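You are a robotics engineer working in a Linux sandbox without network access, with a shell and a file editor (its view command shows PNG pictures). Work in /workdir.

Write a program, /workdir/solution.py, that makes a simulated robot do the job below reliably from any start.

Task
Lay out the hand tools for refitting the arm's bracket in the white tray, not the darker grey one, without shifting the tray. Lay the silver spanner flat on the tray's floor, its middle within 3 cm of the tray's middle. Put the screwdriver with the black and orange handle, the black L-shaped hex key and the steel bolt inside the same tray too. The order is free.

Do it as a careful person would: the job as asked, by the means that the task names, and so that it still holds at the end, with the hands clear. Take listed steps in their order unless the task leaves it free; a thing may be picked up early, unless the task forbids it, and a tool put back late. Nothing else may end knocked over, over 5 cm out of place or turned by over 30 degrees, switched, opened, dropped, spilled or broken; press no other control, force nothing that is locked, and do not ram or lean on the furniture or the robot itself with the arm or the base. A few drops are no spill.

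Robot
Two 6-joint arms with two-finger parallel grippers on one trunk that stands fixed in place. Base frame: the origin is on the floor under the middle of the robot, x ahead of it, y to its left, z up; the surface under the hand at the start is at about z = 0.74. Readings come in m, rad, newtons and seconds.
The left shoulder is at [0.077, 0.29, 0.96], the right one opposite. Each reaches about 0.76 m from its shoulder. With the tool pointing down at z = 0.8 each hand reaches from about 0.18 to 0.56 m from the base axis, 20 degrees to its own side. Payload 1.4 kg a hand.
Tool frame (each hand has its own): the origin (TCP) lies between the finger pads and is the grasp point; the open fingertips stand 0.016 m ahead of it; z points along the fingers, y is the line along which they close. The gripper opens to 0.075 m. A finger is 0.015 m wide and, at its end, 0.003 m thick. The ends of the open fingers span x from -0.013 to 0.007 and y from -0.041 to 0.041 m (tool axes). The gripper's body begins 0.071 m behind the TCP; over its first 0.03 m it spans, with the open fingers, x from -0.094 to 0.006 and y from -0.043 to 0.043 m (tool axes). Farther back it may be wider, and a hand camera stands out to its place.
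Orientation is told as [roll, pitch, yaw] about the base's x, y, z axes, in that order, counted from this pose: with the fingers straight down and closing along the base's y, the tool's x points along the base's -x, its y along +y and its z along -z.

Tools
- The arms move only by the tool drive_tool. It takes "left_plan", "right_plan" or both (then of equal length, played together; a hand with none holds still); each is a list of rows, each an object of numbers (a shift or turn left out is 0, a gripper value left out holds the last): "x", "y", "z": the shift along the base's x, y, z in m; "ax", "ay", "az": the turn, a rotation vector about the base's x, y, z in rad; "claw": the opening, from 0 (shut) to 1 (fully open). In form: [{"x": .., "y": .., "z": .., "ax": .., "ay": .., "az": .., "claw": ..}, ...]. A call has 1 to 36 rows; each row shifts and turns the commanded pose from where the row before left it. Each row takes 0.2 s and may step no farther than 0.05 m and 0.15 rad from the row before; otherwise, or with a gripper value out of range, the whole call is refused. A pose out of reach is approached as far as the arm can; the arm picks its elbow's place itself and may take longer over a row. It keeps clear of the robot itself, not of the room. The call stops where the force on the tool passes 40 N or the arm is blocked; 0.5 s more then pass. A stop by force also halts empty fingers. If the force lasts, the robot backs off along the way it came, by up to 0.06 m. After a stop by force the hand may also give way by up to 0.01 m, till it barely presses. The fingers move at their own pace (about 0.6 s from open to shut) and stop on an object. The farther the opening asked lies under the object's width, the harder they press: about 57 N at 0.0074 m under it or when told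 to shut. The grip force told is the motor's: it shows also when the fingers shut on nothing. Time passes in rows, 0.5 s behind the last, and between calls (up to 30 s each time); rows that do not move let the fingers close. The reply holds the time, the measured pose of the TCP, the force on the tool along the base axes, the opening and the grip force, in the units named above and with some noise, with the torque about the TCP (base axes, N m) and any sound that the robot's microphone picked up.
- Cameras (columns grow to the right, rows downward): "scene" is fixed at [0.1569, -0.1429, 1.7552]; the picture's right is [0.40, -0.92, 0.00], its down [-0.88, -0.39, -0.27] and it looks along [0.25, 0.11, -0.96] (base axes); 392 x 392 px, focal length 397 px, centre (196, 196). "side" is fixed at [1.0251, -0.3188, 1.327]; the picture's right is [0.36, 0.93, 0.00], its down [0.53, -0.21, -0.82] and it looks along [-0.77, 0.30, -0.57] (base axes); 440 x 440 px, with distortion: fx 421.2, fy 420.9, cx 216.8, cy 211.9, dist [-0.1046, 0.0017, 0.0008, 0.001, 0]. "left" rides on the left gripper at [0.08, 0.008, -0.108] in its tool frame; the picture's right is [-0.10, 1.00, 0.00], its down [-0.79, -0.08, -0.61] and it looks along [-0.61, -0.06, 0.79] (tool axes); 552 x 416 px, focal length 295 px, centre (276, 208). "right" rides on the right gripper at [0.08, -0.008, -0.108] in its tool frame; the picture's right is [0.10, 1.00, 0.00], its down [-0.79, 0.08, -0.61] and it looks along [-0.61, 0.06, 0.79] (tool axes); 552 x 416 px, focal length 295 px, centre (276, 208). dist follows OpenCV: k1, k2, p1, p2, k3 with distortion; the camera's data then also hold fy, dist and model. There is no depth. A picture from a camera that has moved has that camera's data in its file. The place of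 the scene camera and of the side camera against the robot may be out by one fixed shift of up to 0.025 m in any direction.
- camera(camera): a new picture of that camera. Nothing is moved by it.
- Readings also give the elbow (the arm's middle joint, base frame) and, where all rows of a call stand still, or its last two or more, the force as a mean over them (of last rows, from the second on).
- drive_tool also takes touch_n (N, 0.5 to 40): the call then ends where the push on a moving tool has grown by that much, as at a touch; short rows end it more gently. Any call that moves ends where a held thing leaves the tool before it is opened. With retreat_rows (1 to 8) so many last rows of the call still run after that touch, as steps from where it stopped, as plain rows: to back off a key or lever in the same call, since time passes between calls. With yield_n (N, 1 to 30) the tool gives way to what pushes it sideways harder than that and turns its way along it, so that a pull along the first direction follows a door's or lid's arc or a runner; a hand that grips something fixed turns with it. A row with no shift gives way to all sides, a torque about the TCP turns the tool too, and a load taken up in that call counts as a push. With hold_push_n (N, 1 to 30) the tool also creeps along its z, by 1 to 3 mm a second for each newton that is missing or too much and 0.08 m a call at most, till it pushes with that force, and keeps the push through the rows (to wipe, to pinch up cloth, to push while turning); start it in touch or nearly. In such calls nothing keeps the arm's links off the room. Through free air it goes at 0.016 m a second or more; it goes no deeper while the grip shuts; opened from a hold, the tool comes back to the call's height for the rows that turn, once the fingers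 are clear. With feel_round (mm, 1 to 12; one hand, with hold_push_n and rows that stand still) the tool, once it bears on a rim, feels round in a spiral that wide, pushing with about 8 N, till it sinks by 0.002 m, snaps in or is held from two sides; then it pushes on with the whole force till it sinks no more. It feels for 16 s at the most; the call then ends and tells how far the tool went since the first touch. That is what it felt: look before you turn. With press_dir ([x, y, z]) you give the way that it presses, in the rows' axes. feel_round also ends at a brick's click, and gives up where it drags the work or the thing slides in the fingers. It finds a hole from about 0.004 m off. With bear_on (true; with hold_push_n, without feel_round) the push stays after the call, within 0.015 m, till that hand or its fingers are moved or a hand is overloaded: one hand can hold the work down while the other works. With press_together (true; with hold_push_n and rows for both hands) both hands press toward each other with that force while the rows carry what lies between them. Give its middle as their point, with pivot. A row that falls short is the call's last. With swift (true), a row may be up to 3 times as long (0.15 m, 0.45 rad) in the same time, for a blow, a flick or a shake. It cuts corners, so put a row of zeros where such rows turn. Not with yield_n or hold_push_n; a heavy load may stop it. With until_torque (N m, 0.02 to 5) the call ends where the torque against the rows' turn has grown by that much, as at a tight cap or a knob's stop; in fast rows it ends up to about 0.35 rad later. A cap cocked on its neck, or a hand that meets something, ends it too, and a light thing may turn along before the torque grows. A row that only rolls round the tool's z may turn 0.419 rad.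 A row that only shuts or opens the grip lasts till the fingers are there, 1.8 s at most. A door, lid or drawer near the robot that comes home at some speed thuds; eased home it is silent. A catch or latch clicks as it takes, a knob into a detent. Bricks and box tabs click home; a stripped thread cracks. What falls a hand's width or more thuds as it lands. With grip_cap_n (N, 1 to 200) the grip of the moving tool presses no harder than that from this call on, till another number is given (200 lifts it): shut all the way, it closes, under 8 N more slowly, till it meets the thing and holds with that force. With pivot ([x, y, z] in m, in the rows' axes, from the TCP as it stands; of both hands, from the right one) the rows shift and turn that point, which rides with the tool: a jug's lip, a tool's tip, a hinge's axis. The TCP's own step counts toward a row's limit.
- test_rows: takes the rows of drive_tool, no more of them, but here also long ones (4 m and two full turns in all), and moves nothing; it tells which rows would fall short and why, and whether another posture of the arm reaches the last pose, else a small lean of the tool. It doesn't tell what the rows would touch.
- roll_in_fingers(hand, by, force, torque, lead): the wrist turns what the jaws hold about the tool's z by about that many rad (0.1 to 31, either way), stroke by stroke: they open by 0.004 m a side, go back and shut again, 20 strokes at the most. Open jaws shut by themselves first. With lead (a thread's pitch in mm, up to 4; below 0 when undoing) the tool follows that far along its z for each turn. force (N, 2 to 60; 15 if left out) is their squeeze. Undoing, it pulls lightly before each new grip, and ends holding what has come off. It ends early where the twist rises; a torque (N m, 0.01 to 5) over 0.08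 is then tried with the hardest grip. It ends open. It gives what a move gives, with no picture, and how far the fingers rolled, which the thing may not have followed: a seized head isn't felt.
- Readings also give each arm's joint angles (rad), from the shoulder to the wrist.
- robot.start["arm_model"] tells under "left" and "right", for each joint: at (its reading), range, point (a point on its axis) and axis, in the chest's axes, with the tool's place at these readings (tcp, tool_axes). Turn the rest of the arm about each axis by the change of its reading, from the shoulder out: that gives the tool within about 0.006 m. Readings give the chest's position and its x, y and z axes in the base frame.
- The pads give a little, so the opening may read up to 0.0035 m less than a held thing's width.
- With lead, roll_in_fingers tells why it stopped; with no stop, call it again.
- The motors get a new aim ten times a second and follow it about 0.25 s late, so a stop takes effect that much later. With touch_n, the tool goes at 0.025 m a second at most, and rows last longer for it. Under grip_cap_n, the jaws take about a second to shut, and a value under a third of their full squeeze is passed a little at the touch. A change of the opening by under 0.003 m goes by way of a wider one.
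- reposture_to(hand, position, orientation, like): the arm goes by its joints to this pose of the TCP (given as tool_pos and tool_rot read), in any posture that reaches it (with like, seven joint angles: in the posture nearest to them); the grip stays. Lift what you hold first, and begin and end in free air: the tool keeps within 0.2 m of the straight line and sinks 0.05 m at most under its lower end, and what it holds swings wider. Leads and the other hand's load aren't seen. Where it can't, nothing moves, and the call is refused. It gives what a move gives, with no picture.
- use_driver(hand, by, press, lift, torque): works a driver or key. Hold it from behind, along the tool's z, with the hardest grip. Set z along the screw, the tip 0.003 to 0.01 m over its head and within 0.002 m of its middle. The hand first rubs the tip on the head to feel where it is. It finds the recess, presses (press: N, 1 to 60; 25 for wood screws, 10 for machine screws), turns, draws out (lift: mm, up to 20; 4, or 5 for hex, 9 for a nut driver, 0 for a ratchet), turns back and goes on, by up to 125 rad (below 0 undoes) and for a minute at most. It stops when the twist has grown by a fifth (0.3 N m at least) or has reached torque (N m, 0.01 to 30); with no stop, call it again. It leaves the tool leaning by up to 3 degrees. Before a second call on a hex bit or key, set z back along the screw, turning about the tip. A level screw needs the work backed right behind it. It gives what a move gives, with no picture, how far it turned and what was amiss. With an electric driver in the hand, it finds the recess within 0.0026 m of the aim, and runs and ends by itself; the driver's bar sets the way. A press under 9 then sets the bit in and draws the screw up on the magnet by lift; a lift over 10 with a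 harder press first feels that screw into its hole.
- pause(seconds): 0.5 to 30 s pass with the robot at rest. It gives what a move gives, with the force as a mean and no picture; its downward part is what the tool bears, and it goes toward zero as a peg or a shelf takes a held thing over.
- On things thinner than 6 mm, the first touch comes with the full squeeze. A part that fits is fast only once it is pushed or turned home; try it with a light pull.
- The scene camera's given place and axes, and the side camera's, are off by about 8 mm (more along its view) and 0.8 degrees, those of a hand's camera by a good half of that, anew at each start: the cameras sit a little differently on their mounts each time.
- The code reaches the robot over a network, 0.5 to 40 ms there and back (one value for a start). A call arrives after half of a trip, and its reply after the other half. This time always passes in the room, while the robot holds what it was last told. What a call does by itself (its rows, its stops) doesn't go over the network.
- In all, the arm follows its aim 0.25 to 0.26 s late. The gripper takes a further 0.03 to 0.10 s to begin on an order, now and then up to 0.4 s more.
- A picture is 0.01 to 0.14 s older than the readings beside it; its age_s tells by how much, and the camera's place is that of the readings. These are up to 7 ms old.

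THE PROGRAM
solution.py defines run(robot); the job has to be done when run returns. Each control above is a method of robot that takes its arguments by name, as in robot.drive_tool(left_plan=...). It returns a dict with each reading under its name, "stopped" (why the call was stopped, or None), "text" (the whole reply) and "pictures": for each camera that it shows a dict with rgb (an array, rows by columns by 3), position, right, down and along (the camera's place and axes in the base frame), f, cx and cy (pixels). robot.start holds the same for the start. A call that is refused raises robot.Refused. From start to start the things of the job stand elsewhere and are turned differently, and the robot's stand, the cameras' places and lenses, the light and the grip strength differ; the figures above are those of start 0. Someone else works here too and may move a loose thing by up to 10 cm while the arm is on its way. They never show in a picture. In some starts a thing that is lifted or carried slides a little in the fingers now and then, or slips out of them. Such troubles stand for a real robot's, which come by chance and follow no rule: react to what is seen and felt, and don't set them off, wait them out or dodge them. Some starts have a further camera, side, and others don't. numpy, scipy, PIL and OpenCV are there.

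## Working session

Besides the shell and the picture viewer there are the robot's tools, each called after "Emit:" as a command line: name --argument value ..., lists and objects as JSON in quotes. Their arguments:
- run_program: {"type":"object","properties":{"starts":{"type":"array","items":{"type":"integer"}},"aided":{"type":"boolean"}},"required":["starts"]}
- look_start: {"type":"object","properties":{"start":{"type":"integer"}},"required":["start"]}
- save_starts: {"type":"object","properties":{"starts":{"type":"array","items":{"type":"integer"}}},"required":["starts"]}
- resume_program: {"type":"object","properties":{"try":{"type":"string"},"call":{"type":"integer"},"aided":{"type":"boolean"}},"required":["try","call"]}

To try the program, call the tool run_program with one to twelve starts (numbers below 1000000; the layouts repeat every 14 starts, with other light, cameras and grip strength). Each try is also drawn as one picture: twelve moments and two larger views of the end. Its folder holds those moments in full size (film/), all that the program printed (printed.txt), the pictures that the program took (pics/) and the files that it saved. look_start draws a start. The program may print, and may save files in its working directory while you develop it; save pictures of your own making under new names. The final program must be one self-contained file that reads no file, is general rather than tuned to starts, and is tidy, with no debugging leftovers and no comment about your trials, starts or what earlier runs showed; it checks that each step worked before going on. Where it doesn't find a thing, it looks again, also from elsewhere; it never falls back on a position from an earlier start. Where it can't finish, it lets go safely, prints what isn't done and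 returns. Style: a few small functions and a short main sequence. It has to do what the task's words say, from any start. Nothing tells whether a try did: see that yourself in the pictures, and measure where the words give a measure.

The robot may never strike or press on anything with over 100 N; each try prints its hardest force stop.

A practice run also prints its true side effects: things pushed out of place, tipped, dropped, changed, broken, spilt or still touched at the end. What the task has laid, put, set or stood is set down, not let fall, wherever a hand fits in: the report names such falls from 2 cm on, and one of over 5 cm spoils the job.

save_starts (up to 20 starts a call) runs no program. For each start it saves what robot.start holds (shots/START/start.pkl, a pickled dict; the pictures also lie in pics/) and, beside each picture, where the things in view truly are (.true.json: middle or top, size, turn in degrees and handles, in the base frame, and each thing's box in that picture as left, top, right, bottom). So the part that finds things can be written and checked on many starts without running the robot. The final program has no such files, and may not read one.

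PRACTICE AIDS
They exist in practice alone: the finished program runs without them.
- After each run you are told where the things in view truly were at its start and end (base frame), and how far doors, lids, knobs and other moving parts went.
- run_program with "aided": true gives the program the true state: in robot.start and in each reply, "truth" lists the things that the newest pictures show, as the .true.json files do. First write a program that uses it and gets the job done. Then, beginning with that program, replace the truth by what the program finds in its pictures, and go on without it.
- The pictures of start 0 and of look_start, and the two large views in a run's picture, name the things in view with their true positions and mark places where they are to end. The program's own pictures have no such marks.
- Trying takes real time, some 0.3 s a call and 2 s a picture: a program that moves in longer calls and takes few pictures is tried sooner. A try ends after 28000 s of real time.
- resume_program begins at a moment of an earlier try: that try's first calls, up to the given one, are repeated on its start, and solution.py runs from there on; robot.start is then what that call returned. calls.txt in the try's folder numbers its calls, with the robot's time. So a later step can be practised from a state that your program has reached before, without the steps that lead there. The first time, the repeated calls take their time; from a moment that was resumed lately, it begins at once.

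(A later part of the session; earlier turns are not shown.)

```bash
cd /workdir && ls -la . dev runs && wc core.py
```

```text
.:
total 68
drwxr-xr-x  7 agent agent  4096 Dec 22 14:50 .
drwxr-xr-x 22 root  root   4096 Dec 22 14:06 ..
-rw-r--r--  1 agent agent 32674 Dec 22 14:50 core.py
drwxr-xr-x  2 agent agent  4096 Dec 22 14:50 dev
drwxr-xr-x  2 agent agent  4096 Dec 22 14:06 pics
drwxr-xr-x  7 agent agent  4096 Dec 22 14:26 runs
drwxr-xr-x 22 agent agent  4096 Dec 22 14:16 shots
-rw-r--r--  1 agent agent  1586 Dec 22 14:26 solution.py
drwxr-xr-x  3 agent agent  4096 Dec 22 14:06 start0

dev:
total 7940
drwxr-xr-x 2 agent agent    4096 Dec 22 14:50 .
drwxr-xr-x 7 agent agent    4096 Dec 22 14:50 ..
-rw-r--r-- 1 agent agent    3053 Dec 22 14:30 ba.py
-rw-r--r-- 1 agent agent    3192 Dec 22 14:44 ba2.py
-rw-r--r-- 1 agent agent    4850 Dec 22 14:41 cal.py
-rw-r--r-- 1 agent agent 1114954 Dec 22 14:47 m1.png
-rw-r--r-- 1 agent agent 2198215 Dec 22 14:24 m2.png
-rw-r--r-- 1 agent agent 4738845 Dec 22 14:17 m3.png
-rw-r--r-- 1 agent agent    1084 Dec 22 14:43 mod.py
-rw-r--r-- 1 agent agent     819 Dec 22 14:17 mont.py
-rw-r--r-- 1 agent agent     476 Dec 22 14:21 o1.py
-rw-r--r-- 1 agent agent    1145 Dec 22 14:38 o2.py
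-rw-r--r-- 1 agent agent     676 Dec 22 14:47 o3.py
-rw-r--r-- 1 agent agent     380 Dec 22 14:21 showlog.py
-rw-r--r-- 1 agent agent     767 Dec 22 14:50 t1.py
-rw-r--r-- 1 agent agent    1776 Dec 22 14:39 tips.py
-rw-r--r-- 1 agent agent     381 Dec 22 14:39 tips2.py
-rw-r--r-- 1 agent agent    1552 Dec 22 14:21 util.py
-rw-r--r-- 1 agent agent    3491 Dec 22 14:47 vis.py
-rw-r--r-- 1 agent agent    2911 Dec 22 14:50 wrap.py

runs:
total 28
drwxr-xr-x 7 agent agent 4096 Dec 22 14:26 .
drwxr-xr-x 7 agent agent 4096 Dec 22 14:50 ..
drwxr-xr-x 4 agent agent 4096 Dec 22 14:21 002_start0
drwxr-xr-x 4 agent agent 4096 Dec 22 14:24 003_start0
drwxr-xr-x 4 agent agent 4096 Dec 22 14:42 004_start1
drwxr-xr-x 4 agent agent 4096 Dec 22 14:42 004_start4
drwxr-xr-x 4 agent agent 4096 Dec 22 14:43 004_start6
  657  3796 32674 core.py
```

```bash
cd /workdir && sed -n 1,420p core.py
```

```text
"""Lay the spanner, the screwdriver, the hex key and the bolt out in the white tray.

The hand cameras are calibrated on their own fingertips and the table's grain. Things are found by
fitting their outlines to top views of the table. A pose on the table is (x, y, yaw, mirror).
The hand frame is the base frame turned by the hand's (roll, pitch, yaw), with its origin at the TCP.
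"""
import itertools
from collections import namedtuple

import cv2
import numpy as np
from scipy.optimize import least_squares
from scipy.spatial import cKDTree
from scipy.spatial.transform import Rotation

TABLE = 0.74
WORK_AREA = ((0.10, -0.68), (0.86, 0.62))
PIXEL = 0.001
TRAY_HALF, FLOOR_HALF = np.array([0.15, 0.12]), np.array([0.135, 0.105])
RIM, FLOOR = 0.035, 0.003
TIP, FULL_OPENING = 0.016, 0.075
HOVER, CARRY = TABLE + TIP + 0.05, TABLE + TIP + 0.07
PARK = (0.27, 0.36, 0.99, 0.0)
SURVEY = ((0.25, 0.17, 0.99, 0.0), (0.39, 0.15, 0.96, 0.0), (0.43, 0.33, 0.95, 0.0), PARK)
FAR_SURVEY = ((0.52, 0.10, 0.97, 0.35), (0.57, 0.28, 0.97, 0.35), (0.55, 0.44, 0.97, 0.35), (0.40, 0.44, 0.96, 0.0))
TILTS = np.radians([0, 10, 18, 25, 32, -12])
ROLLS = np.radians([0, 12, -12])

# A tool's frame lies where it is gripped, with x along it. Its parts are rods: cue, two ends, radius.
Tool = namedtuple("Tool", "name height width parts")
SPANNER = Tool("spanner", 0.005, 0.012, (
    ("steel", -0.062, 0, 0.058, 0, 0.0055),
    ("steel", -0.081, 0.0075, -0.072, 0.0075, 0.003), ("steel", -0.081, -0.0075, -0.072, -0.0075, 0.003),
    ("steel", 0.065, 0.009, 0.080, 0.011, 0.004), ("steel", 0.065, -0.010, 0.080, -0.009, 0.004)))
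SCREWDRIVER = Tool("screwdriver", 0.0155, 0.032, (
    ("orange", -0.044, -0.006, -0.044, 0.006, 0.009), ("black", -0.016, 0, 0.014, 0, 0.014),
    ("orange", 0.039, -0.002, 0.039, 0.002, 0.010), ("any", 0.054, 0, 0.147, 0, 0.0028)))
HEX_KEY = Tool("hex key", 0.0025, 0.005, (
    ("black", -0.052, 0, 0.032, 0, 0.0027), ("black", 0.038, 0.006, 0.038, 0.031, 0.0027)))
BOLT = Tool("bolt", 0.008, 0.010, (
    ("steel", -0.021, 0, 0.021, 0, 0.005), ("steel", -0.0285, -0.006, -0.0285, 0.006, 0.0037)))
TOOLS = (SPANNER, SCREWDRIVER, HEX_KEY, BOLT)

Grasp = namedtuple("Grasp", "arm angles flip cost")
Plan = namedtuple("Plan", "grasp spot angles")


# ---------------------------------------------------------------- plane geometry

def wrap(angle):
    return (angle + np.pi) % (2 * np.pi) - np.pi


def grid(*ranges):
    return np.stack(np.meshgrid(*ranges, indexing="ij"), -1).reshape(-1, len(ranges))


def steps(reach, step):
    count = int(reach / step + 1e-9)
    return np.arange(-count, count + 1) * step


def place_points(poses, points):
    """Points of a thing's own frame, on the table for each of the poses."""
    x, y, yaw, mirror = (np.asarray(poses)[..., k, None] for k in range(4))
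    u, v = points[:, 0], points[:, 1] * mirror
    return np.stack([x + u * np.cos(yaw) - v * np.sin(yaw), y + u * np.sin(yaw) + v * np.cos(yaw)], -1)


def tray_margin(tray, points, half):
    """How far points lie inside a rectangle about the tray's middle; below 0 outside."""
    c, s = np.cos(tray[2]), np.sin(tray[2])
    return (half - abs((points - tray[:2]) @ [[c, -s], [s, c]])).min(-1)


def discs(tool, spacing=0.008):
    """The tool's footprint as rows of x, y and radius."""
    return np.vstack([np.linspace((u0, v0, r), (u1, v1, r), 2 + int(np.hypot(u1 - u0, v1 - v0) / spacing))
                      for _, u0, v0, u1, v1, r in tool.parts])


def gap_to_tools(points, poses):
    """Distance from points to the nearest of the tools at the given poses."""
    gap = np.full(points.shape[:-1], np.inf)
    for tool, pose in poses.items():
        distance, nearest = cKDTree(place_points(pose, discs(tool))).query(points)
        gap = np.minimum(gap, distance - discs(tool)[nearest, 2])
    return gap


# ---------------------------------------------------------------- pictures

def axes(picture):
    return np.column_stack([picture["right"], picture["down"], picture["along"]])


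def project(picture, points):
    ray = (points - picture["position"]) @ axes(picture)
    return ray[..., :2] / np.maximum(ray[..., 2:], 1e-3) * picture["f"] + (picture["cx"], picture["cy"])


def on_table(picture, pixels, height=TABLE):
    ray = np.c_[(pixels - (picture["cx"], picture["cy"])) / picture["f"], np.ones(len(pixels))] @ axes(picture).T
    return picture["position"][:2] + ray[:, :2] * (height - picture["position"][2]) / ray[:, 2:]


def ramp(value, low, high):
    return np.clip((value - low) / (high - low), 0, 1)


def colour_cues(rgb, seen):
    """Maps from 0 to 1 of what each pixel looks like, judged against the wood and its surroundings."""
    level, ground = np.log(rgb + np.float32(8)), np.log(cv2.medianBlur(rgb, 71) + np.float32(8))
    warm, ground_warm = level[..., 0] - level[..., 2], ground[..., 0] - ground[..., 2]
    light, red = level.mean(2), level[..., 0] - level[..., 1]
    contrast = light - ground.mean(2)
    wood = seen & (warm > 0.35) & (warm < 1.25) & (red < 0.5) & (light > 3.9)
    wood_warm, wood_light = (np.median(warm[wood]), np.median(light[wood])) if wood.any() else (0.7, 5.0)
    grey = ramp(wood_warm - warm, 0.25, 0.4) * ramp(warm, -0.5, -0.3) * ramp(red, -0.3, -0.15)
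    on_white = ramp(wood_warm - ground_warm, 0.25, 0.4) * ramp(ground.mean(2) - wood_light, -0.3, -0.1)
    steel = np.maximum(ramp(ground_warm - warm, 0.1, 0.3), on_white * ramp(abs(contrast), 0.1, 0.3))
    black = ramp(-contrast, 0.35, 0.75)
    orange = ramp(red, 0.38, 0.5) * ramp(-red, -1.1, -0.9) * ramp(warm, 0.6, 0.8)
    anything = np.maximum.reduce([steel, black, orange])
    pale = grey * ramp(light - wood_light, -0.8, -0.5)
    return {"steel": steel, "black": black, "orange": orange, "any": anything,
            "bare": (1 - anything) * ramp(light - wood_light, -0.9, -0.6),
            "pale": pale, "not pale": 1 - pale, "white": grey * ramp(light - wood_light, -0.2, 0.05)}


class TopView:
    """A picture redrawn as seen from above, with cues from -1 (no) over 0 (hidden) to 1 (yes)."""

    def __init__(self, picture, area=WORK_AREA):
        self.picture, self.corner = picture, np.array(area[0])
        x, y = np.meshgrid(*(np.arange(low, high, PIXEL) for low, high in zip(*area)), indexing="ij")
        pixels = np.float32(project(picture, np.dstack([x, y, np.full_like(x, TABLE)])) - 0.5)
        clear = picture.get("clear", np.ones(picture["rgb"].shape[:2], np.uint8))
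        self.seen = np.pad(cv2.remap(clear, pixels, None, cv2.INTER_NEAREST)[1:-1, 1:-1] > 0, 1)
        self.rgb = cv2.remap(picture["rgb"], pixels, None, cv2.INTER_LINEAR, borderMode=cv2.BORDER_REFLECT)
        self.cues = {name: np.where(self.seen, 2 * cv2.blur(cue, (3, 3)) - 1, 0)
                     for name, cue in colour_cues(self.rgb, self.seen).items()}

    def parallax(self, points, height, power=1):
        eye = self.picture["position"]
        return eye[:2] + (points - eye[:2]) * ((eye[2] - TABLE) / (eye[2] - TABLE - height)) ** power

    def score(self, template, poses):
        """How well the template agrees with the view at each pose: 1 at best, 0 for no evidence."""
        total = 0
        for cue, points, height, weight in template:
            cell = np.rint((self.parallax(place_points(poses, points), height) - self.corner) / PIXEL).astype(int)
            cell = np.clip(cell, 0, np.array(self.seen.shape) - 1)
            total = total + weight * self.cues[cue][cell[..., 0], cell[..., 1]].mean(-1)
        return total

    def peaks(self, cue, radius, height, count):
        """Places, some millimetres apart, where the cue is strongest."""
        strength = cv2.GaussianBlur(np.float32(self.cues[cue]), (0, 0), 0.7 * radius / PIXEL)
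        strength += 0.7 * cv2.GaussianBlur(np.float32(self.cues["bare"]), (0, 0), 2.5 * radius / PIXEL) * (strength > -0.4)
        rows, columns = np.array(strength.shape) // 5
        cells = strength[:rows * 5, :columns * 5].reshape(rows, 5, columns, 5).swapaxes(1, 2).reshape(-1, 25)
        best = np.argsort(-cells.max(1))[:count]
        cell = np.c_[divmod(best, columns)] * 5 + np.c_[divmod(cells[best].argmax(1), 5)]
        return self.parallax(self.corner + cell * PIXEL, height, -1)


# ---------------------------------------------------------------- finding things

def tool_template(tool, spacing):
    """Weighted sample points: each part shows its cue, and bare ground lies all round."""
    points = grid(steps(0.16, 0.001), steps(0.045, 0.001))
    outline = discs(tool, 0.001)
    gap = (np.linalg.norm(points[:, None] - outline[:, :2], axis=2) - outline[:, 2]).min(1)
    ring = points[(gap > 0.0035) & (gap < 0.0045)]
    template = [("bare", ring[::int(spacing / 0.001) | 1], tool.height, 0.5)]
    sizes = [np.sqrt(np.hypot(u1 - u0, v1 - v0) + 2 * r) for _, u0, v0, u1, v1, r in tool.parts]
    for (cue, u0, v0, u1, v1, r), size in zip(tool.parts, sizes):
        length = np.hypot(u1 - u0, v1 - v0)
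        rod = grid(np.linspace(-0.6 * r, length + 0.6 * r, 3 + int(length / spacing)), [-0.55 * r, 0, 0.55 * r])
        pose = (u0, v0, np.arctan2(v1 - v0, u1 - u0), 1)
        template.append((cue, place_points(pose, rod), tool.height, 0.5 * size / sum(sizes)))
    return template


def tray_template():
    def frame(inset):
        half = TRAY_HALF - inset
        return np.vstack([grid(steps(TRAY_HALF[0] - 0.02, 0.02), [-half[1], half[1]]),
                          grid([-half[0], half[0]], steps(TRAY_HALF[1] - 0.02, 0.02))])
    return [("white", grid(steps(0.1, 0.033), steps(0.07, 0.035)), FLOOR, 0.2),
            ("pale", np.vstack([frame(0.002), frame(0.008)]), RIM, 0.35),
            ("not pale", np.vstack([frame(-0.002), frame(-0.008), frame(-0.02)]), RIM, 0.45)]


COARSE = {tool: tool_template(tool, 0.012) for tool in TOOLS}
FINE = {tool: tool_template(tool, 0.002) for tool in TOOLS}
TRAY = tray_template()


def climb(score, pose, shifts, radius):
    """Improve a pose by ever finer steps; returns its score and the pose."""
    moves = grid(*[[0, -1, 1, -2, 2]] * 3, [0])
    for shift in shifts:
        poses = pose + moves * (shift, shift, shift / radius, 0)
        scores = score(poses)
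        pose = poses[scores.argmax()]
    return scores.max(), pose


def fit_tray(views, near=None):
    """The tray's best pose over all views, searched all over the table or close to a pose."""
    def score(poses):
        drift = 0 if near is None else np.linalg.norm((poses - near) * (1, 1, 0.15, 0), axis=1)
        return sum(view.score(TRAY, poses) for view in views) - 0.3 * drift
    if near is None:
        poses = grid(np.arange(0.3, 0.75, 0.015), steps(0.45, 0.015), np.radians(steps(90, 10)), [1])
    else:
        poses = near + grid(steps(0.12, 0.012), steps(0.12, 0.012), steps(0.5, 0.1), [0])
    return climb(score, poses[score(poses).argmax()], (0.006, 0.004, 0.002, 0.001), 0.15)


def fit_tool(view, tool, tray, others, near=None):
    """The tool's best pose in one view, off the tray's wall and off the other tools."""
    cue, *_, radius = max(tool.parts, key=lambda part: part[1] * part[3] < 0)
    places = view.peaks(cue, radius, tool.height, 900)
    places = places[gap_to_tools(places, others) > 0.002]
    if near is not None:
        places = places[np.linalg.norm(places - near[:2], axis=1) < 0.14]
    turns = grid(np.radians(np.arange(-180, 180, 6)), [1, -1] if tool is HEX_KEY else [1])
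    poses = np.c_[np.repeat(places, len(turns), 0), np.tile(turns, (len(places), 1))]
    body = discs(tool, 0.02)

    def score(poses, template=FINE[tool]):
        margin = tray_margin(tray, place_points(poses, body), TRAY_HALF)
        return view.score(template, poses) - 0.3 * ((margin > -0.002) & (margin < 0.016)).mean(1)
    if not len(poses):
        return 0.0, None
    starts = poses[np.argsort(-score(poses, COARSE[tool]))[:12]]
    return max((climb(score, start, (0.002, 0.001, 0.0005), 0.05) for start in starts), key=lambda fit: fit[0])


# ---------------------------------------------------------------- the arms

def hand_outline(opening):
    """Corner points of the two fingers and of the gripper's body, in the hand frame."""
    finger = np.array([(-0.007, 0, -TIP), (-0.007, 0.003, -TIP), (0.010, 0, -TIP), (-0.007, 0.024, 0.05),
                       (-0.007, 0.027, 0.07), (-0.007, 0, 0.07), (0.09, 0, 0.06), (0.09, 0.026, 0.06)])
    finger[:, 1] += opening / 2
    half = max(0.052, opening / 2 + 0.027)
    return finger, finger * (1, -1, 1), grid([-0.007, 0.094], [-half, half], [0.064, 0.1])


class Arm:
    """One arm with its gripper and camera. Angles are the hand's true roll, pitch and yaw."""

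    def __init__(self, robot, name):
        self.robot, self.name, self.reading = robot, name, robot.start
        self.side = 1 if name == "left" else -1
        self.base = np.array([0.06, 0.3 * self.side, 0.96])
        along, right = np.array([0.6095, -0.0597 * self.side, -0.7905]), np.array([0.0975 * self.side, 0.9952, 0])
        self.mount = np.array([-0.08, 0.008 * self.side, 0.1076])
        self.mount_axes = np.column_stack([right, np.cross(along, right), along])
        self.mount_error, self.wrist_error = np.zeros(3), np.zeros(3)

    @property
    def position(self):
        return np.array(self.reading[self.name + "_tool_pos"])

    @property
    def opening(self):
        return self.reading[self.name + "_opening"]

    def wrist(self, position, hand):
        """The wrist's centre from the shoulder, the arm's outward direction and the last link's axes."""
        centre = position + hand @ (0.044, 0, 0.1664) - self.base
        out = centre * (1, 1, 0) / np.linalg.norm(centre[..., :2], axis=-1, keepdims=True)
        ahead = np.cross(np.cross((0, 0, 1), out), hand[..., 2])
        ahead /= np.linalg.norm(ahead, axis=-1, keepdims=True)
        return centre, out, np.stack([ahead, np.cross(hand[..., 2], ahead), hand[..., 2]], -1)

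    def reaches(self, position, angles):
        """Whether the joints can take these poses with some travel to spare."""
        hand = Rotation.from_euler("xyz", angles).as_matrix()
        centre, out, link = self.wrist(position, hand)
        lean = np.arctan2(link[..., 2, 0], (link[..., 0] * out).sum(-1))
        far = (centre * out).sum(-1) - 0.02 - 0.074 * np.sin(lean)
        high = centre[..., 2] + 0.074 * np.cos(lean)
        bend = np.arccos(np.clip((far ** 2 + high ** 2 - 0.264 ** 2 - 0.2524 ** 2) / (2 * 0.264 * 0.2524), -1, 1))
        shoulder = np.arctan2(far, high) - np.arctan2(0.2524 * np.sin(bend), 0.264 + 0.2524 * np.cos(bend))
        pitch = np.pi - lean - shoulder - bend - 0.24
        roll = np.arccos(np.clip((hand[..., 0] * link[..., 0]).sum(-1), -1, 1))
        camera_clear = (position + hand @ self.mount)[..., 0] > 0.14
        return (bend > 0.4) & (bend < 2.5) & (abs(pitch) < 1.48) & (roll < 1.9) & camera_clear

    def misturn(self, position, hand, error):
        """The turn from the hand's orientation as read to its true one."""
        return Rotation.from_rotvec(self.wrist(position, hand)[2] @ error)

    def drive(self, rows, **options):
        self.reading = self.robot.drive_tool(**{self.name + "_plan": rows}, **options)
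        return not self.reading["stopped"]

    def move(self, position, angles=None, opening=None, pace=0.04, **options):
        """Go along a straight line from where the hand is read to be; False if something stopped it."""
        start = np.r_[self.position, self.reading[self.name + "_tool_rot"]]
        goal = np.r_[position, start[3:]]
        if angles is not None:
            hand = Rotation.from_euler("xyz", angles)
            goal[3:] = (self.misturn(goal[:3], hand.as_matrix(), -self.wrist_error) * hand).as_euler("xyz")
        span = goal - start
        count = min(36, 1 + int(1.5 * max(np.linalg.norm(span[:3]) / pace, abs(span[3:]).sum() / 0.14)))
        share = np.linspace(0, 1, count + 1)
        path = start + np.outer(share ** 2 * (3 - 2 * share), span)
        turns = Rotation.from_euler("xyz", path[:, 3:])
        rows = [dict(zip(("x", "y", "z", "ax", "ay", "az"), map(float, row)))
                for row in np.c_[np.diff(path[:, :3], axis=0), (turns[1:] * turns[:-1].inv()).as_rotvec()]]
        if opening is not None:
            rows[0]["claw"] = min(1.0, opening / FULL_OPENING)
        return self.drive(rows, **options)

    def rise(self, height):
        if self.position[2] < height - 0.01:
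            self.move(np.r_[self.position[:2], height + 0.005], pace=0.025)

    def visit(self, station):
        """Go to a high place on this arm's own side, given as x, y, z and forward tilt."""
        x, y, z, tilt = station
        goal = np.array([x, y * self.side, z])
        if np.linalg.norm(self.position - goal) > 0.02:
            self.rise(TABLE + 0.12)
            self.move(goal, (0, -tilt, 0), FULL_OPENING)

    def set_opening(self, opening):
        self.drive([{"claw": min(1.0, opening / FULL_OPENING)}])

    def lower(self, target, angles, tolerance):
        """Feel the way down until the hand bears on something; True if that is at the target's height."""
        for height in (0.03, 0.018, 0.008):
            if self.position[2] > target[2] + height + 0.004:
                self.move(target + (0, 0, height), angles, pace=0.012, touch_n=9)
        for _ in range(3):
            before = self.position[2]
            free = self.drive([{"z": -0.003}] * int(min(36, max(3, (before - target[2] + 0.024) / 0.003))), touch_n=6)
            if free or self.position[2] < target[2] + tolerance or self.position[2] > before - 0.001:
                break
        return abs(self.position[2] - target[2]) < tolerance

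    def snapshot(self):
        self.drive([{}])
        return self.robot.camera(camera=self.name)["pictures"][self.name]

    def corrected(self, picture, wrist_error, jitter=np.zeros(6)):
        """The picture with its camera's true pose."""
        hand = axes(picture) @ self.mount_axes.T
        position = picture["position"] - hand @ self.mount
        hand = self.misturn(position, hand, wrist_error + jitter[:3]).as_matrix() @ hand
        right, down, along = (hand @ self.mount_axes).T
        position = position + jitter[3:] + hand @ (self.mount + self.mount_error)
        return dict(picture, position=position, right=right, down=down, along=along)

    def in_hand_frame(self, picture, mount_error):
        right, down, along = self.mount_axes.T
        return dict(picture, position=self.mount + mount_error, right=right, down=down, along=along)

    def view(self, picture=None, area=WORK_AREA):
        """A top view from this hand's camera, with the gripper blanked out."""
        picture = picture or self.snapshot()
        clear = np.ones(picture["rgb"].shape[:2], np.uint8)
        for part in hand_outline(self.opening):
            corners = project(self.in_hand_frame(picture, self.mount_error), part)
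            cv2.fillConvexPoly(clear, cv2.convexHull(np.int32(corners)), 0)
        return TopView(dict(self.corrected(picture, self.wrist_error), clear=cv2.erode(clear, np.ones((5, 5)))), area)


# ---------------------------------------------------------------- calibration

def find_mount_error(arm, pictures):
    """How far the camera sits off its place, from the open fingertips: dark in all the pictures."""
    red = np.max([cv2.GaussianBlur(picture["rgb"][..., 0], (3, 3), 0) for picture in pictures], 0)
    dark = cv2.morphologyEx(np.uint8(red < 0.5 * np.median(red[:130])), cv2.MORPH_OPEN, np.ones((3, 3)))
    labels = cv2.connectedComponents(dark)[1]
    gripper = labels == np.bincount(labels[dark > 0], minlength=1).argmax()
    seen = []
    for first, last in ((120, 272), (280, 432)):
        rows, columns = np.nonzero(gripper[:, first:last])
        if not len(rows):
            return np.zeros(3)
        seen.append((first + 0.5 + columns[rows <= rows.min() + 2].mean(), rows.min()))
    tips = np.array([(-0.006, -0.039, -0.0135), (-0.006, 0.039, -0.0135)])
    fit = least_squares(lambda e: (project(arm.in_hand_frame(pictures[0], e), tips) - seen).ravel(), np.zeros(3))
    return fit.x if fit.cost < 8 and np.linalg.norm(fit.x) < 0.03 else np.zeros(3)


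def grain_features(view):
    """Landmarks in the wood's grain: their places on the table, their pixels and their descriptors."""
    wood = np.uint8((view.cues["bare"] > 0) & (view.cues["pale"] < 0))
    wood = cv2.erode(cv2.morphologyEx(wood, cv2.MORPH_CLOSE, np.ones((3, 3))), np.ones((11, 11)))
    sift = cv2.SIFT_create(2500, contrastThreshold=0.012, edgeThreshold=20)
    marks, descriptors = sift.detectAndCompute(view.rgb[..., 2].copy(), wood)
    places = view.corner + np.reshape([mark.pt[::-1] for mark in marks], (-1, 2)) * PIXEL
    return places, project(view.picture, np.c_[places, np.full(len(places), TABLE)]), descriptors


def shared_pixels(first, second):
    """The pixels at which two pictures show the same landmarks, or None if there are few."""
    if min(len(first[0]), len(second[0])) < 20:
        return None
    close = np.uint8(np.linalg.norm(first[0][:, None] - second[0], axis=2) < 0.05)
    pairs = np.array([(m[0].queryIdx, m[0].trainIdx) for m in cv2.BFMatcher().knnMatch(first[2], second[2], 2, close)
                      if len(m) == 2 and m[0].distance < 0.7 * m[1].distance])
    if len(pairs) < 20:
        return None
    agree = cv2.findHomography(first[0][pairs[:, 0]], second[0][pairs[:, 1]], cv2.RANSAC, 0.001)[1].ravel() > 0
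    return (first[1][pairs[agree, 0]], second[1][pairs[agree, 1]]) if agree.sum() >= 20 else None


def find_wrist_error(arm, pictures):
    """The turn of the hand against its readings that makes the pictures agree on the table's grain."""
    features = [grain_features(arm.view(picture)) for picture in pictures]
```

```bash
cd /workdir && sed -n 420,660p core.py
```

```text
    features = [grain_features(arm.view(picture)) for picture in pictures]
    links = [(i, j, shared_pixels(features[i], features[j])) for i, j in itertools.combinations(range(len(pictures)), 2)]

    def misfit(unknown):
        jitter = unknown[3:].reshape(-1, 6)
        cameras = [arm.corrected(picture, unknown[:3], row) for picture, row in zip(pictures, jitter)]
        gaps = [(on_table(cameras[i], pixels[0]) - on_table(cameras[j], pixels[1])).ravel() / 0.0005
                for i, j, pixels in links if pixels]
        return np.concatenate(gaps + [unknown[:3] / 0.05, (jitter / np.repeat([0.007, 0.003], 3)).ravel()])
    return least_squares(misfit, np.zeros(3 + 6 * len(pictures))).x[:3]


def calibrate(arm):
    """Look over the table, calibrate the hand's camera on those pictures and return their top views."""
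    pictures = []
    for station in SURVEY:
        arm.visit(station)
        pictures.append(arm.snapshot())
    arm.mount_error = find_mount_error(arm, pictures)
    arm.wrist_error = find_wrist_error(arm, pictures)
    return [arm.view(picture) for picture in pictures]


# ---------------------------------------------------------------- planning

def at_height(poses, height):
    poses = np.asarray(poses)
    return np.concatenate([poses[..., :2], np.full(poses.shape[:-1] + (1,), height)], -1)


def grasps(arms, tool, pose):
    """The ways in which the hands can take the tool across its length; upright ones cost least."""
    found = []
    for arm, flip, tilt, roll in itertools.product(arms, (0, np.pi), TILTS, ROLLS):
        angles = np.array([roll, -tilt, wrap(pose[2] + flip)])
        if abs(angles[2]) < 2.9 and all(arm.reaches(at_height(pose, z), angles) for z in (TABLE + TIP, CARRY)):
            cost = 2 * tilt ** 2 + 0.5 * (tilt < 0) + 10 * abs(roll) + 0.05 * abs(angles[2])
            found.append(Grasp(arm, angles, flip, cost + np.linalg.norm(pose[:2] - arm.base[:2])))
    return found


def crowding(tool, spots, tray, others):
    """A cost that rises as the tool, or a finger beside it, comes near the wall or the other tools."""
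    fingers = [(0.0, side * (tool.width / 2 + 0.008), 0.008) for side in (-1, 1)]
    body = np.vstack([discs(tool, 0.015), fingers])
    points = place_points(spots, body)
    to_wall = (tray_margin(tray, points, FLOOR_HALF) - body[:, 2]).min(1)
    to_tools = (gap_to_tools(points, others) - body[:, 2]).min(1)
    return 3 * np.maximum(0, 1 - to_wall / 0.03) ** 2 + 2 * np.maximum(0, 1 - to_tools / 0.03) ** 2


def options(tool, pose, choices, tray):
    """Spots in the tray, each with the cost of the best plan for bringing the tool there, and that plan."""
    places = place_points(tray, grid(steps(0.11, 0.01), steps(0.08, 0.01)))
    turns = grid(np.radians(np.arange(-180, 180, 10)), [pose[3]])
    spots = np.c_[np.repeat(places, len(turns), 0), np.tile(turns, (len(places), 1))]
    spots = spots[crowding(tool, spots, tray, {}) < 2.5]
    costs, plans = np.full(len(spots), np.inf), np.zeros((len(spots), 4))
    for (index, grasp), roll in itertools.product(enumerate(choices), ROLLS):
        angles = np.tile([grasp.angles[0] + roll, grasp.angles[1], 0], (len(spots), 1))
        angles[:, 2] = wrap(spots[:, 2] + grasp.flip)
        cost = grasp.cost + 2 * abs(roll) + 0.1 * abs(angles[:, 2] - grasp.angles[2])
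        better = np.flatnonzero((cost < costs) & (abs(angles[:, 2]) < 2.9))
        for z in (TABLE + TIP, CARRY):
            better = better[grasp.arm.reaches(at_height(spots[better], z), angles[better])] if len(better) else better
        costs[better], plans[better] = cost[better], np.c_[np.full(len(better), index), angles[better]]
    if tool is SPANNER:
        costs += 200 * np.linalg.norm(spots[:, :2] - tray[:2], axis=1)
    usable = np.isfinite(costs)
    costs += np.linalg.norm(spots[:, :2] - pose[:2], axis=1)
    return spots[usable], costs[usable], plans[usable]


# ---------------------------------------------------------------- the job

class Job:
    """What is known of the tray and the tools, and the steps that change it."""

    def __init__(self, robot):
        self.robot, self.arms = robot, [Arm(robot, "right"), Arm(robot, "left")]
        self.tray, self.poses, self.laid = None, {}, set()

    def others(self, tool):
        return {other: pose for other, pose in self.poses.items() if other is not tool}

    def in_tray(self, tool, pose):
        body = discs(tool)
        return (tray_margin(self.tray, place_points(pose, body), TRAY_HALF) - body[:, 2]).min() > 0.003

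    def is_right(self, tool):
        pose = self.poses.get(tool)
        return pose is not None and self.in_tray(tool, pose) and (
            tool is not SPANNER or np.linalg.norm(pose[:2] - self.tray[:2]) < 0.018)

    def park(self, but=None):
        for arm in self.arms:
            if arm is not but:
                arm.visit(PARK)

    def scene_view(self):
        self.park()
        return TopView(self.robot.camera(camera="scene")["pictures"]["scene"])

    def note(self, views, tools, tray):
        for tool in tools:
            score, pose = max((fit_tool(view, tool, tray, self.others(tool)) for view in views), key=lambda fit: fit[0])
            print("note", tool.name, round(score, 2), pose)
            if score > 0.62:
                self.poses[tool] = pose

    def missing(self):
        return [tool for tool in TOOLS if tool not in self.poses]

    def survey(self):
        self.park()
        views = [view for arm in self.arms for view in calibrate(arm)]
        scene = self.scene_view()
        score, seen_from_scene = fit_tray([scene])
        score, self.tray = fit_tray(views, seen_from_scene if score > 0.6 else None)
        self.note(views, TOOLS, self.tray)
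        self.note([scene], self.missing(), seen_from_scene)

    def search(self, tool):
        self.poses.pop(tool, None)
        scene = self.scene_view()
        self.note([scene], [tool], fit_tray([scene], self.tray)[1])
        for arm in self.arms:
            for station in SURVEY[:3] + FAR_SURVEY:
                if tool in self.poses:
                    return
                self.park(but=arm)
                arm.visit(station)
                self.note([arm.view()], [tool], self.tray)

    def plan(self, tool, held=None):
        pose = self.poses[tool]
        choices = [held] if held else grasps(self.arms, tool, pose)
        spots, costs, plans = options(tool, pose, choices, self.tray)
        if not len(spots):
            return None
        others = self.others(tool)
        costs += crowding(tool, spots, self.tray, others)
        best = np.argsort(costs)[:20]
        if tool is SPANNER and SCREWDRIVER in others and not self.is_right(SCREWDRIVER):
            later = others[SCREWDRIVER]
            later_spots, later_costs, _ = options(SCREWDRIVER, later, grasps(self.arms, SCREWDRIVER, later), self.tray)
            for k in best if len(later_spots) else ():
                costs[k] += (later_costs + crowding(SCREWDRIVER, later_spots, self.tray, {SPANNER: spots[k]})).min()
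        k = best[costs[best].argmin()]
        return Plan(choices[int(plans[k, 0])], spots[k], plans[k, 1:])

    def look_at(self, arm, tool):
        """Update the tool's pose from a picture of this hand; False if it isn't in it."""
        pose = self.poses[tool]
        view = arm.view(area=(pose[:2] - 0.28, pose[:2] + 0.28))
        score, found = fit_tool(view, tool, self.tray, self.others(tool), pose)
        print("look", tool.name, round(score, 2), found)
        if score > 0.5:
            self.poses[tool] = found
        return score > 0.5

    def look_from_above(self, arm, tool, angles):
        hand = Rotation.from_euler("xyz", angles).as_matrix()
        arm.rise(CARRY)
        arm.move(at_height(self.poses[tool], TABLE + TIP) + hand @ (-0.03, 0, 0.1), angles, FULL_OPENING)
        return self.look_at(arm, tool)

    def approach(self, tool):
        """Bring a hand over the tool, following it if it has moved; returns the plan, or None."""
        for _ in range(4):
            plan, expected = self.plan(tool), self.poses[tool]
            if plan is None:
                return None
            arm, angles = plan.grasp.arm, plan.grasp.angles
            print("plan", tool.name, arm.name, np.degrees(angles).round(), plan.spot, np.degrees(plan.angles).round())
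            self.park(but=arm)
            if not self.look_from_above(arm, tool, angles):
                return None
            if abs(wrap(self.poses[tool] - expected) * (1, 1, 0.1, 0)).max() > 0.015:
                continue
            angles = np.r_[angles[:2], wrap(self.poses[tool][2] + plan.grasp.flip)]
            expected = self.poses[tool]
            arm.move(at_height(expected, HOVER), angles, tool.width + 0.03)
            if self.look_at(arm, tool) and abs(wrap(self.poses[tool] - expected) * (1, 1, 0.1, 0)).max() < 0.01:
                angles[2] = wrap(self.poses[tool][2] + plan.grasp.flip)
                return plan._replace(grasp=plan.grasp._replace(angles=angles))
        return None

    def holds(self, arm, tool):
        return max(0.001, tool.width - 0.008) < arm.opening < tool.width + 0.006

    def pick(self, tool, grasp):
        arm, pose = grasp.arm, self.poses[tool]
        ground = TABLE + FLOOR * self.in_tray(tool, pose)
        if arm.lower(at_height(pose, ground + TIP), grasp.angles, 0.008):
            arm.drive([{"z": 0.004 if tool is SCREWDRIVER else -0.003}])
            arm.set_opening(0)
            print("closed", arm.position, arm.opening)
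            if self.holds(arm, tool):
                arm.rise(CARRY)
                if self.holds(arm, tool):
                    return True
        arm.set_opening(tool.width + 0.02)
        arm.rise(CARRY)
        return False

    def put(self, tool, plan):
        arm = plan.grasp.arm
        arm.move(at_height(plan.spot, CARRY), plan.angles, pace=0.03)
        if not self.holds(arm, tool):
            return False
        score, tray = fit_tray([arm.view()], self.tray)
        print("tray", round(score, 2), tray, self.tray)
        landed = arm.lower(at_height(plan.spot, TABLE + FLOOR + TIP), plan.angles, 0.008)
        print("landed", landed, arm.position, arm.opening)
        arm.set_opening(tool.width + 0.014)
        self.poses[tool] = plan.spot
        return self.look_from_above(arm, tool, plan.angles)

    def transfer(self, tool):
        if tool not in self.poses:
            self.search(tool)
        plan = tool in self.poses and self.approach(tool)
        if not (plan and self.pick(tool, plan.grasp) and self.put(tool, plan)):
            self.search(tool)
        elif self.is_right(tool):
            self.laid.add(tool)


def run(robot):
    job = Job(robot)
    job.survey()
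    for tool in TOOLS:
        for _ in range(4):
            if tool not in job.laid:
                job.transfer(tool)
    job.scene_view()
    print("not done:", [tool.name for tool in TOOLS if tool not in job.laid])
```

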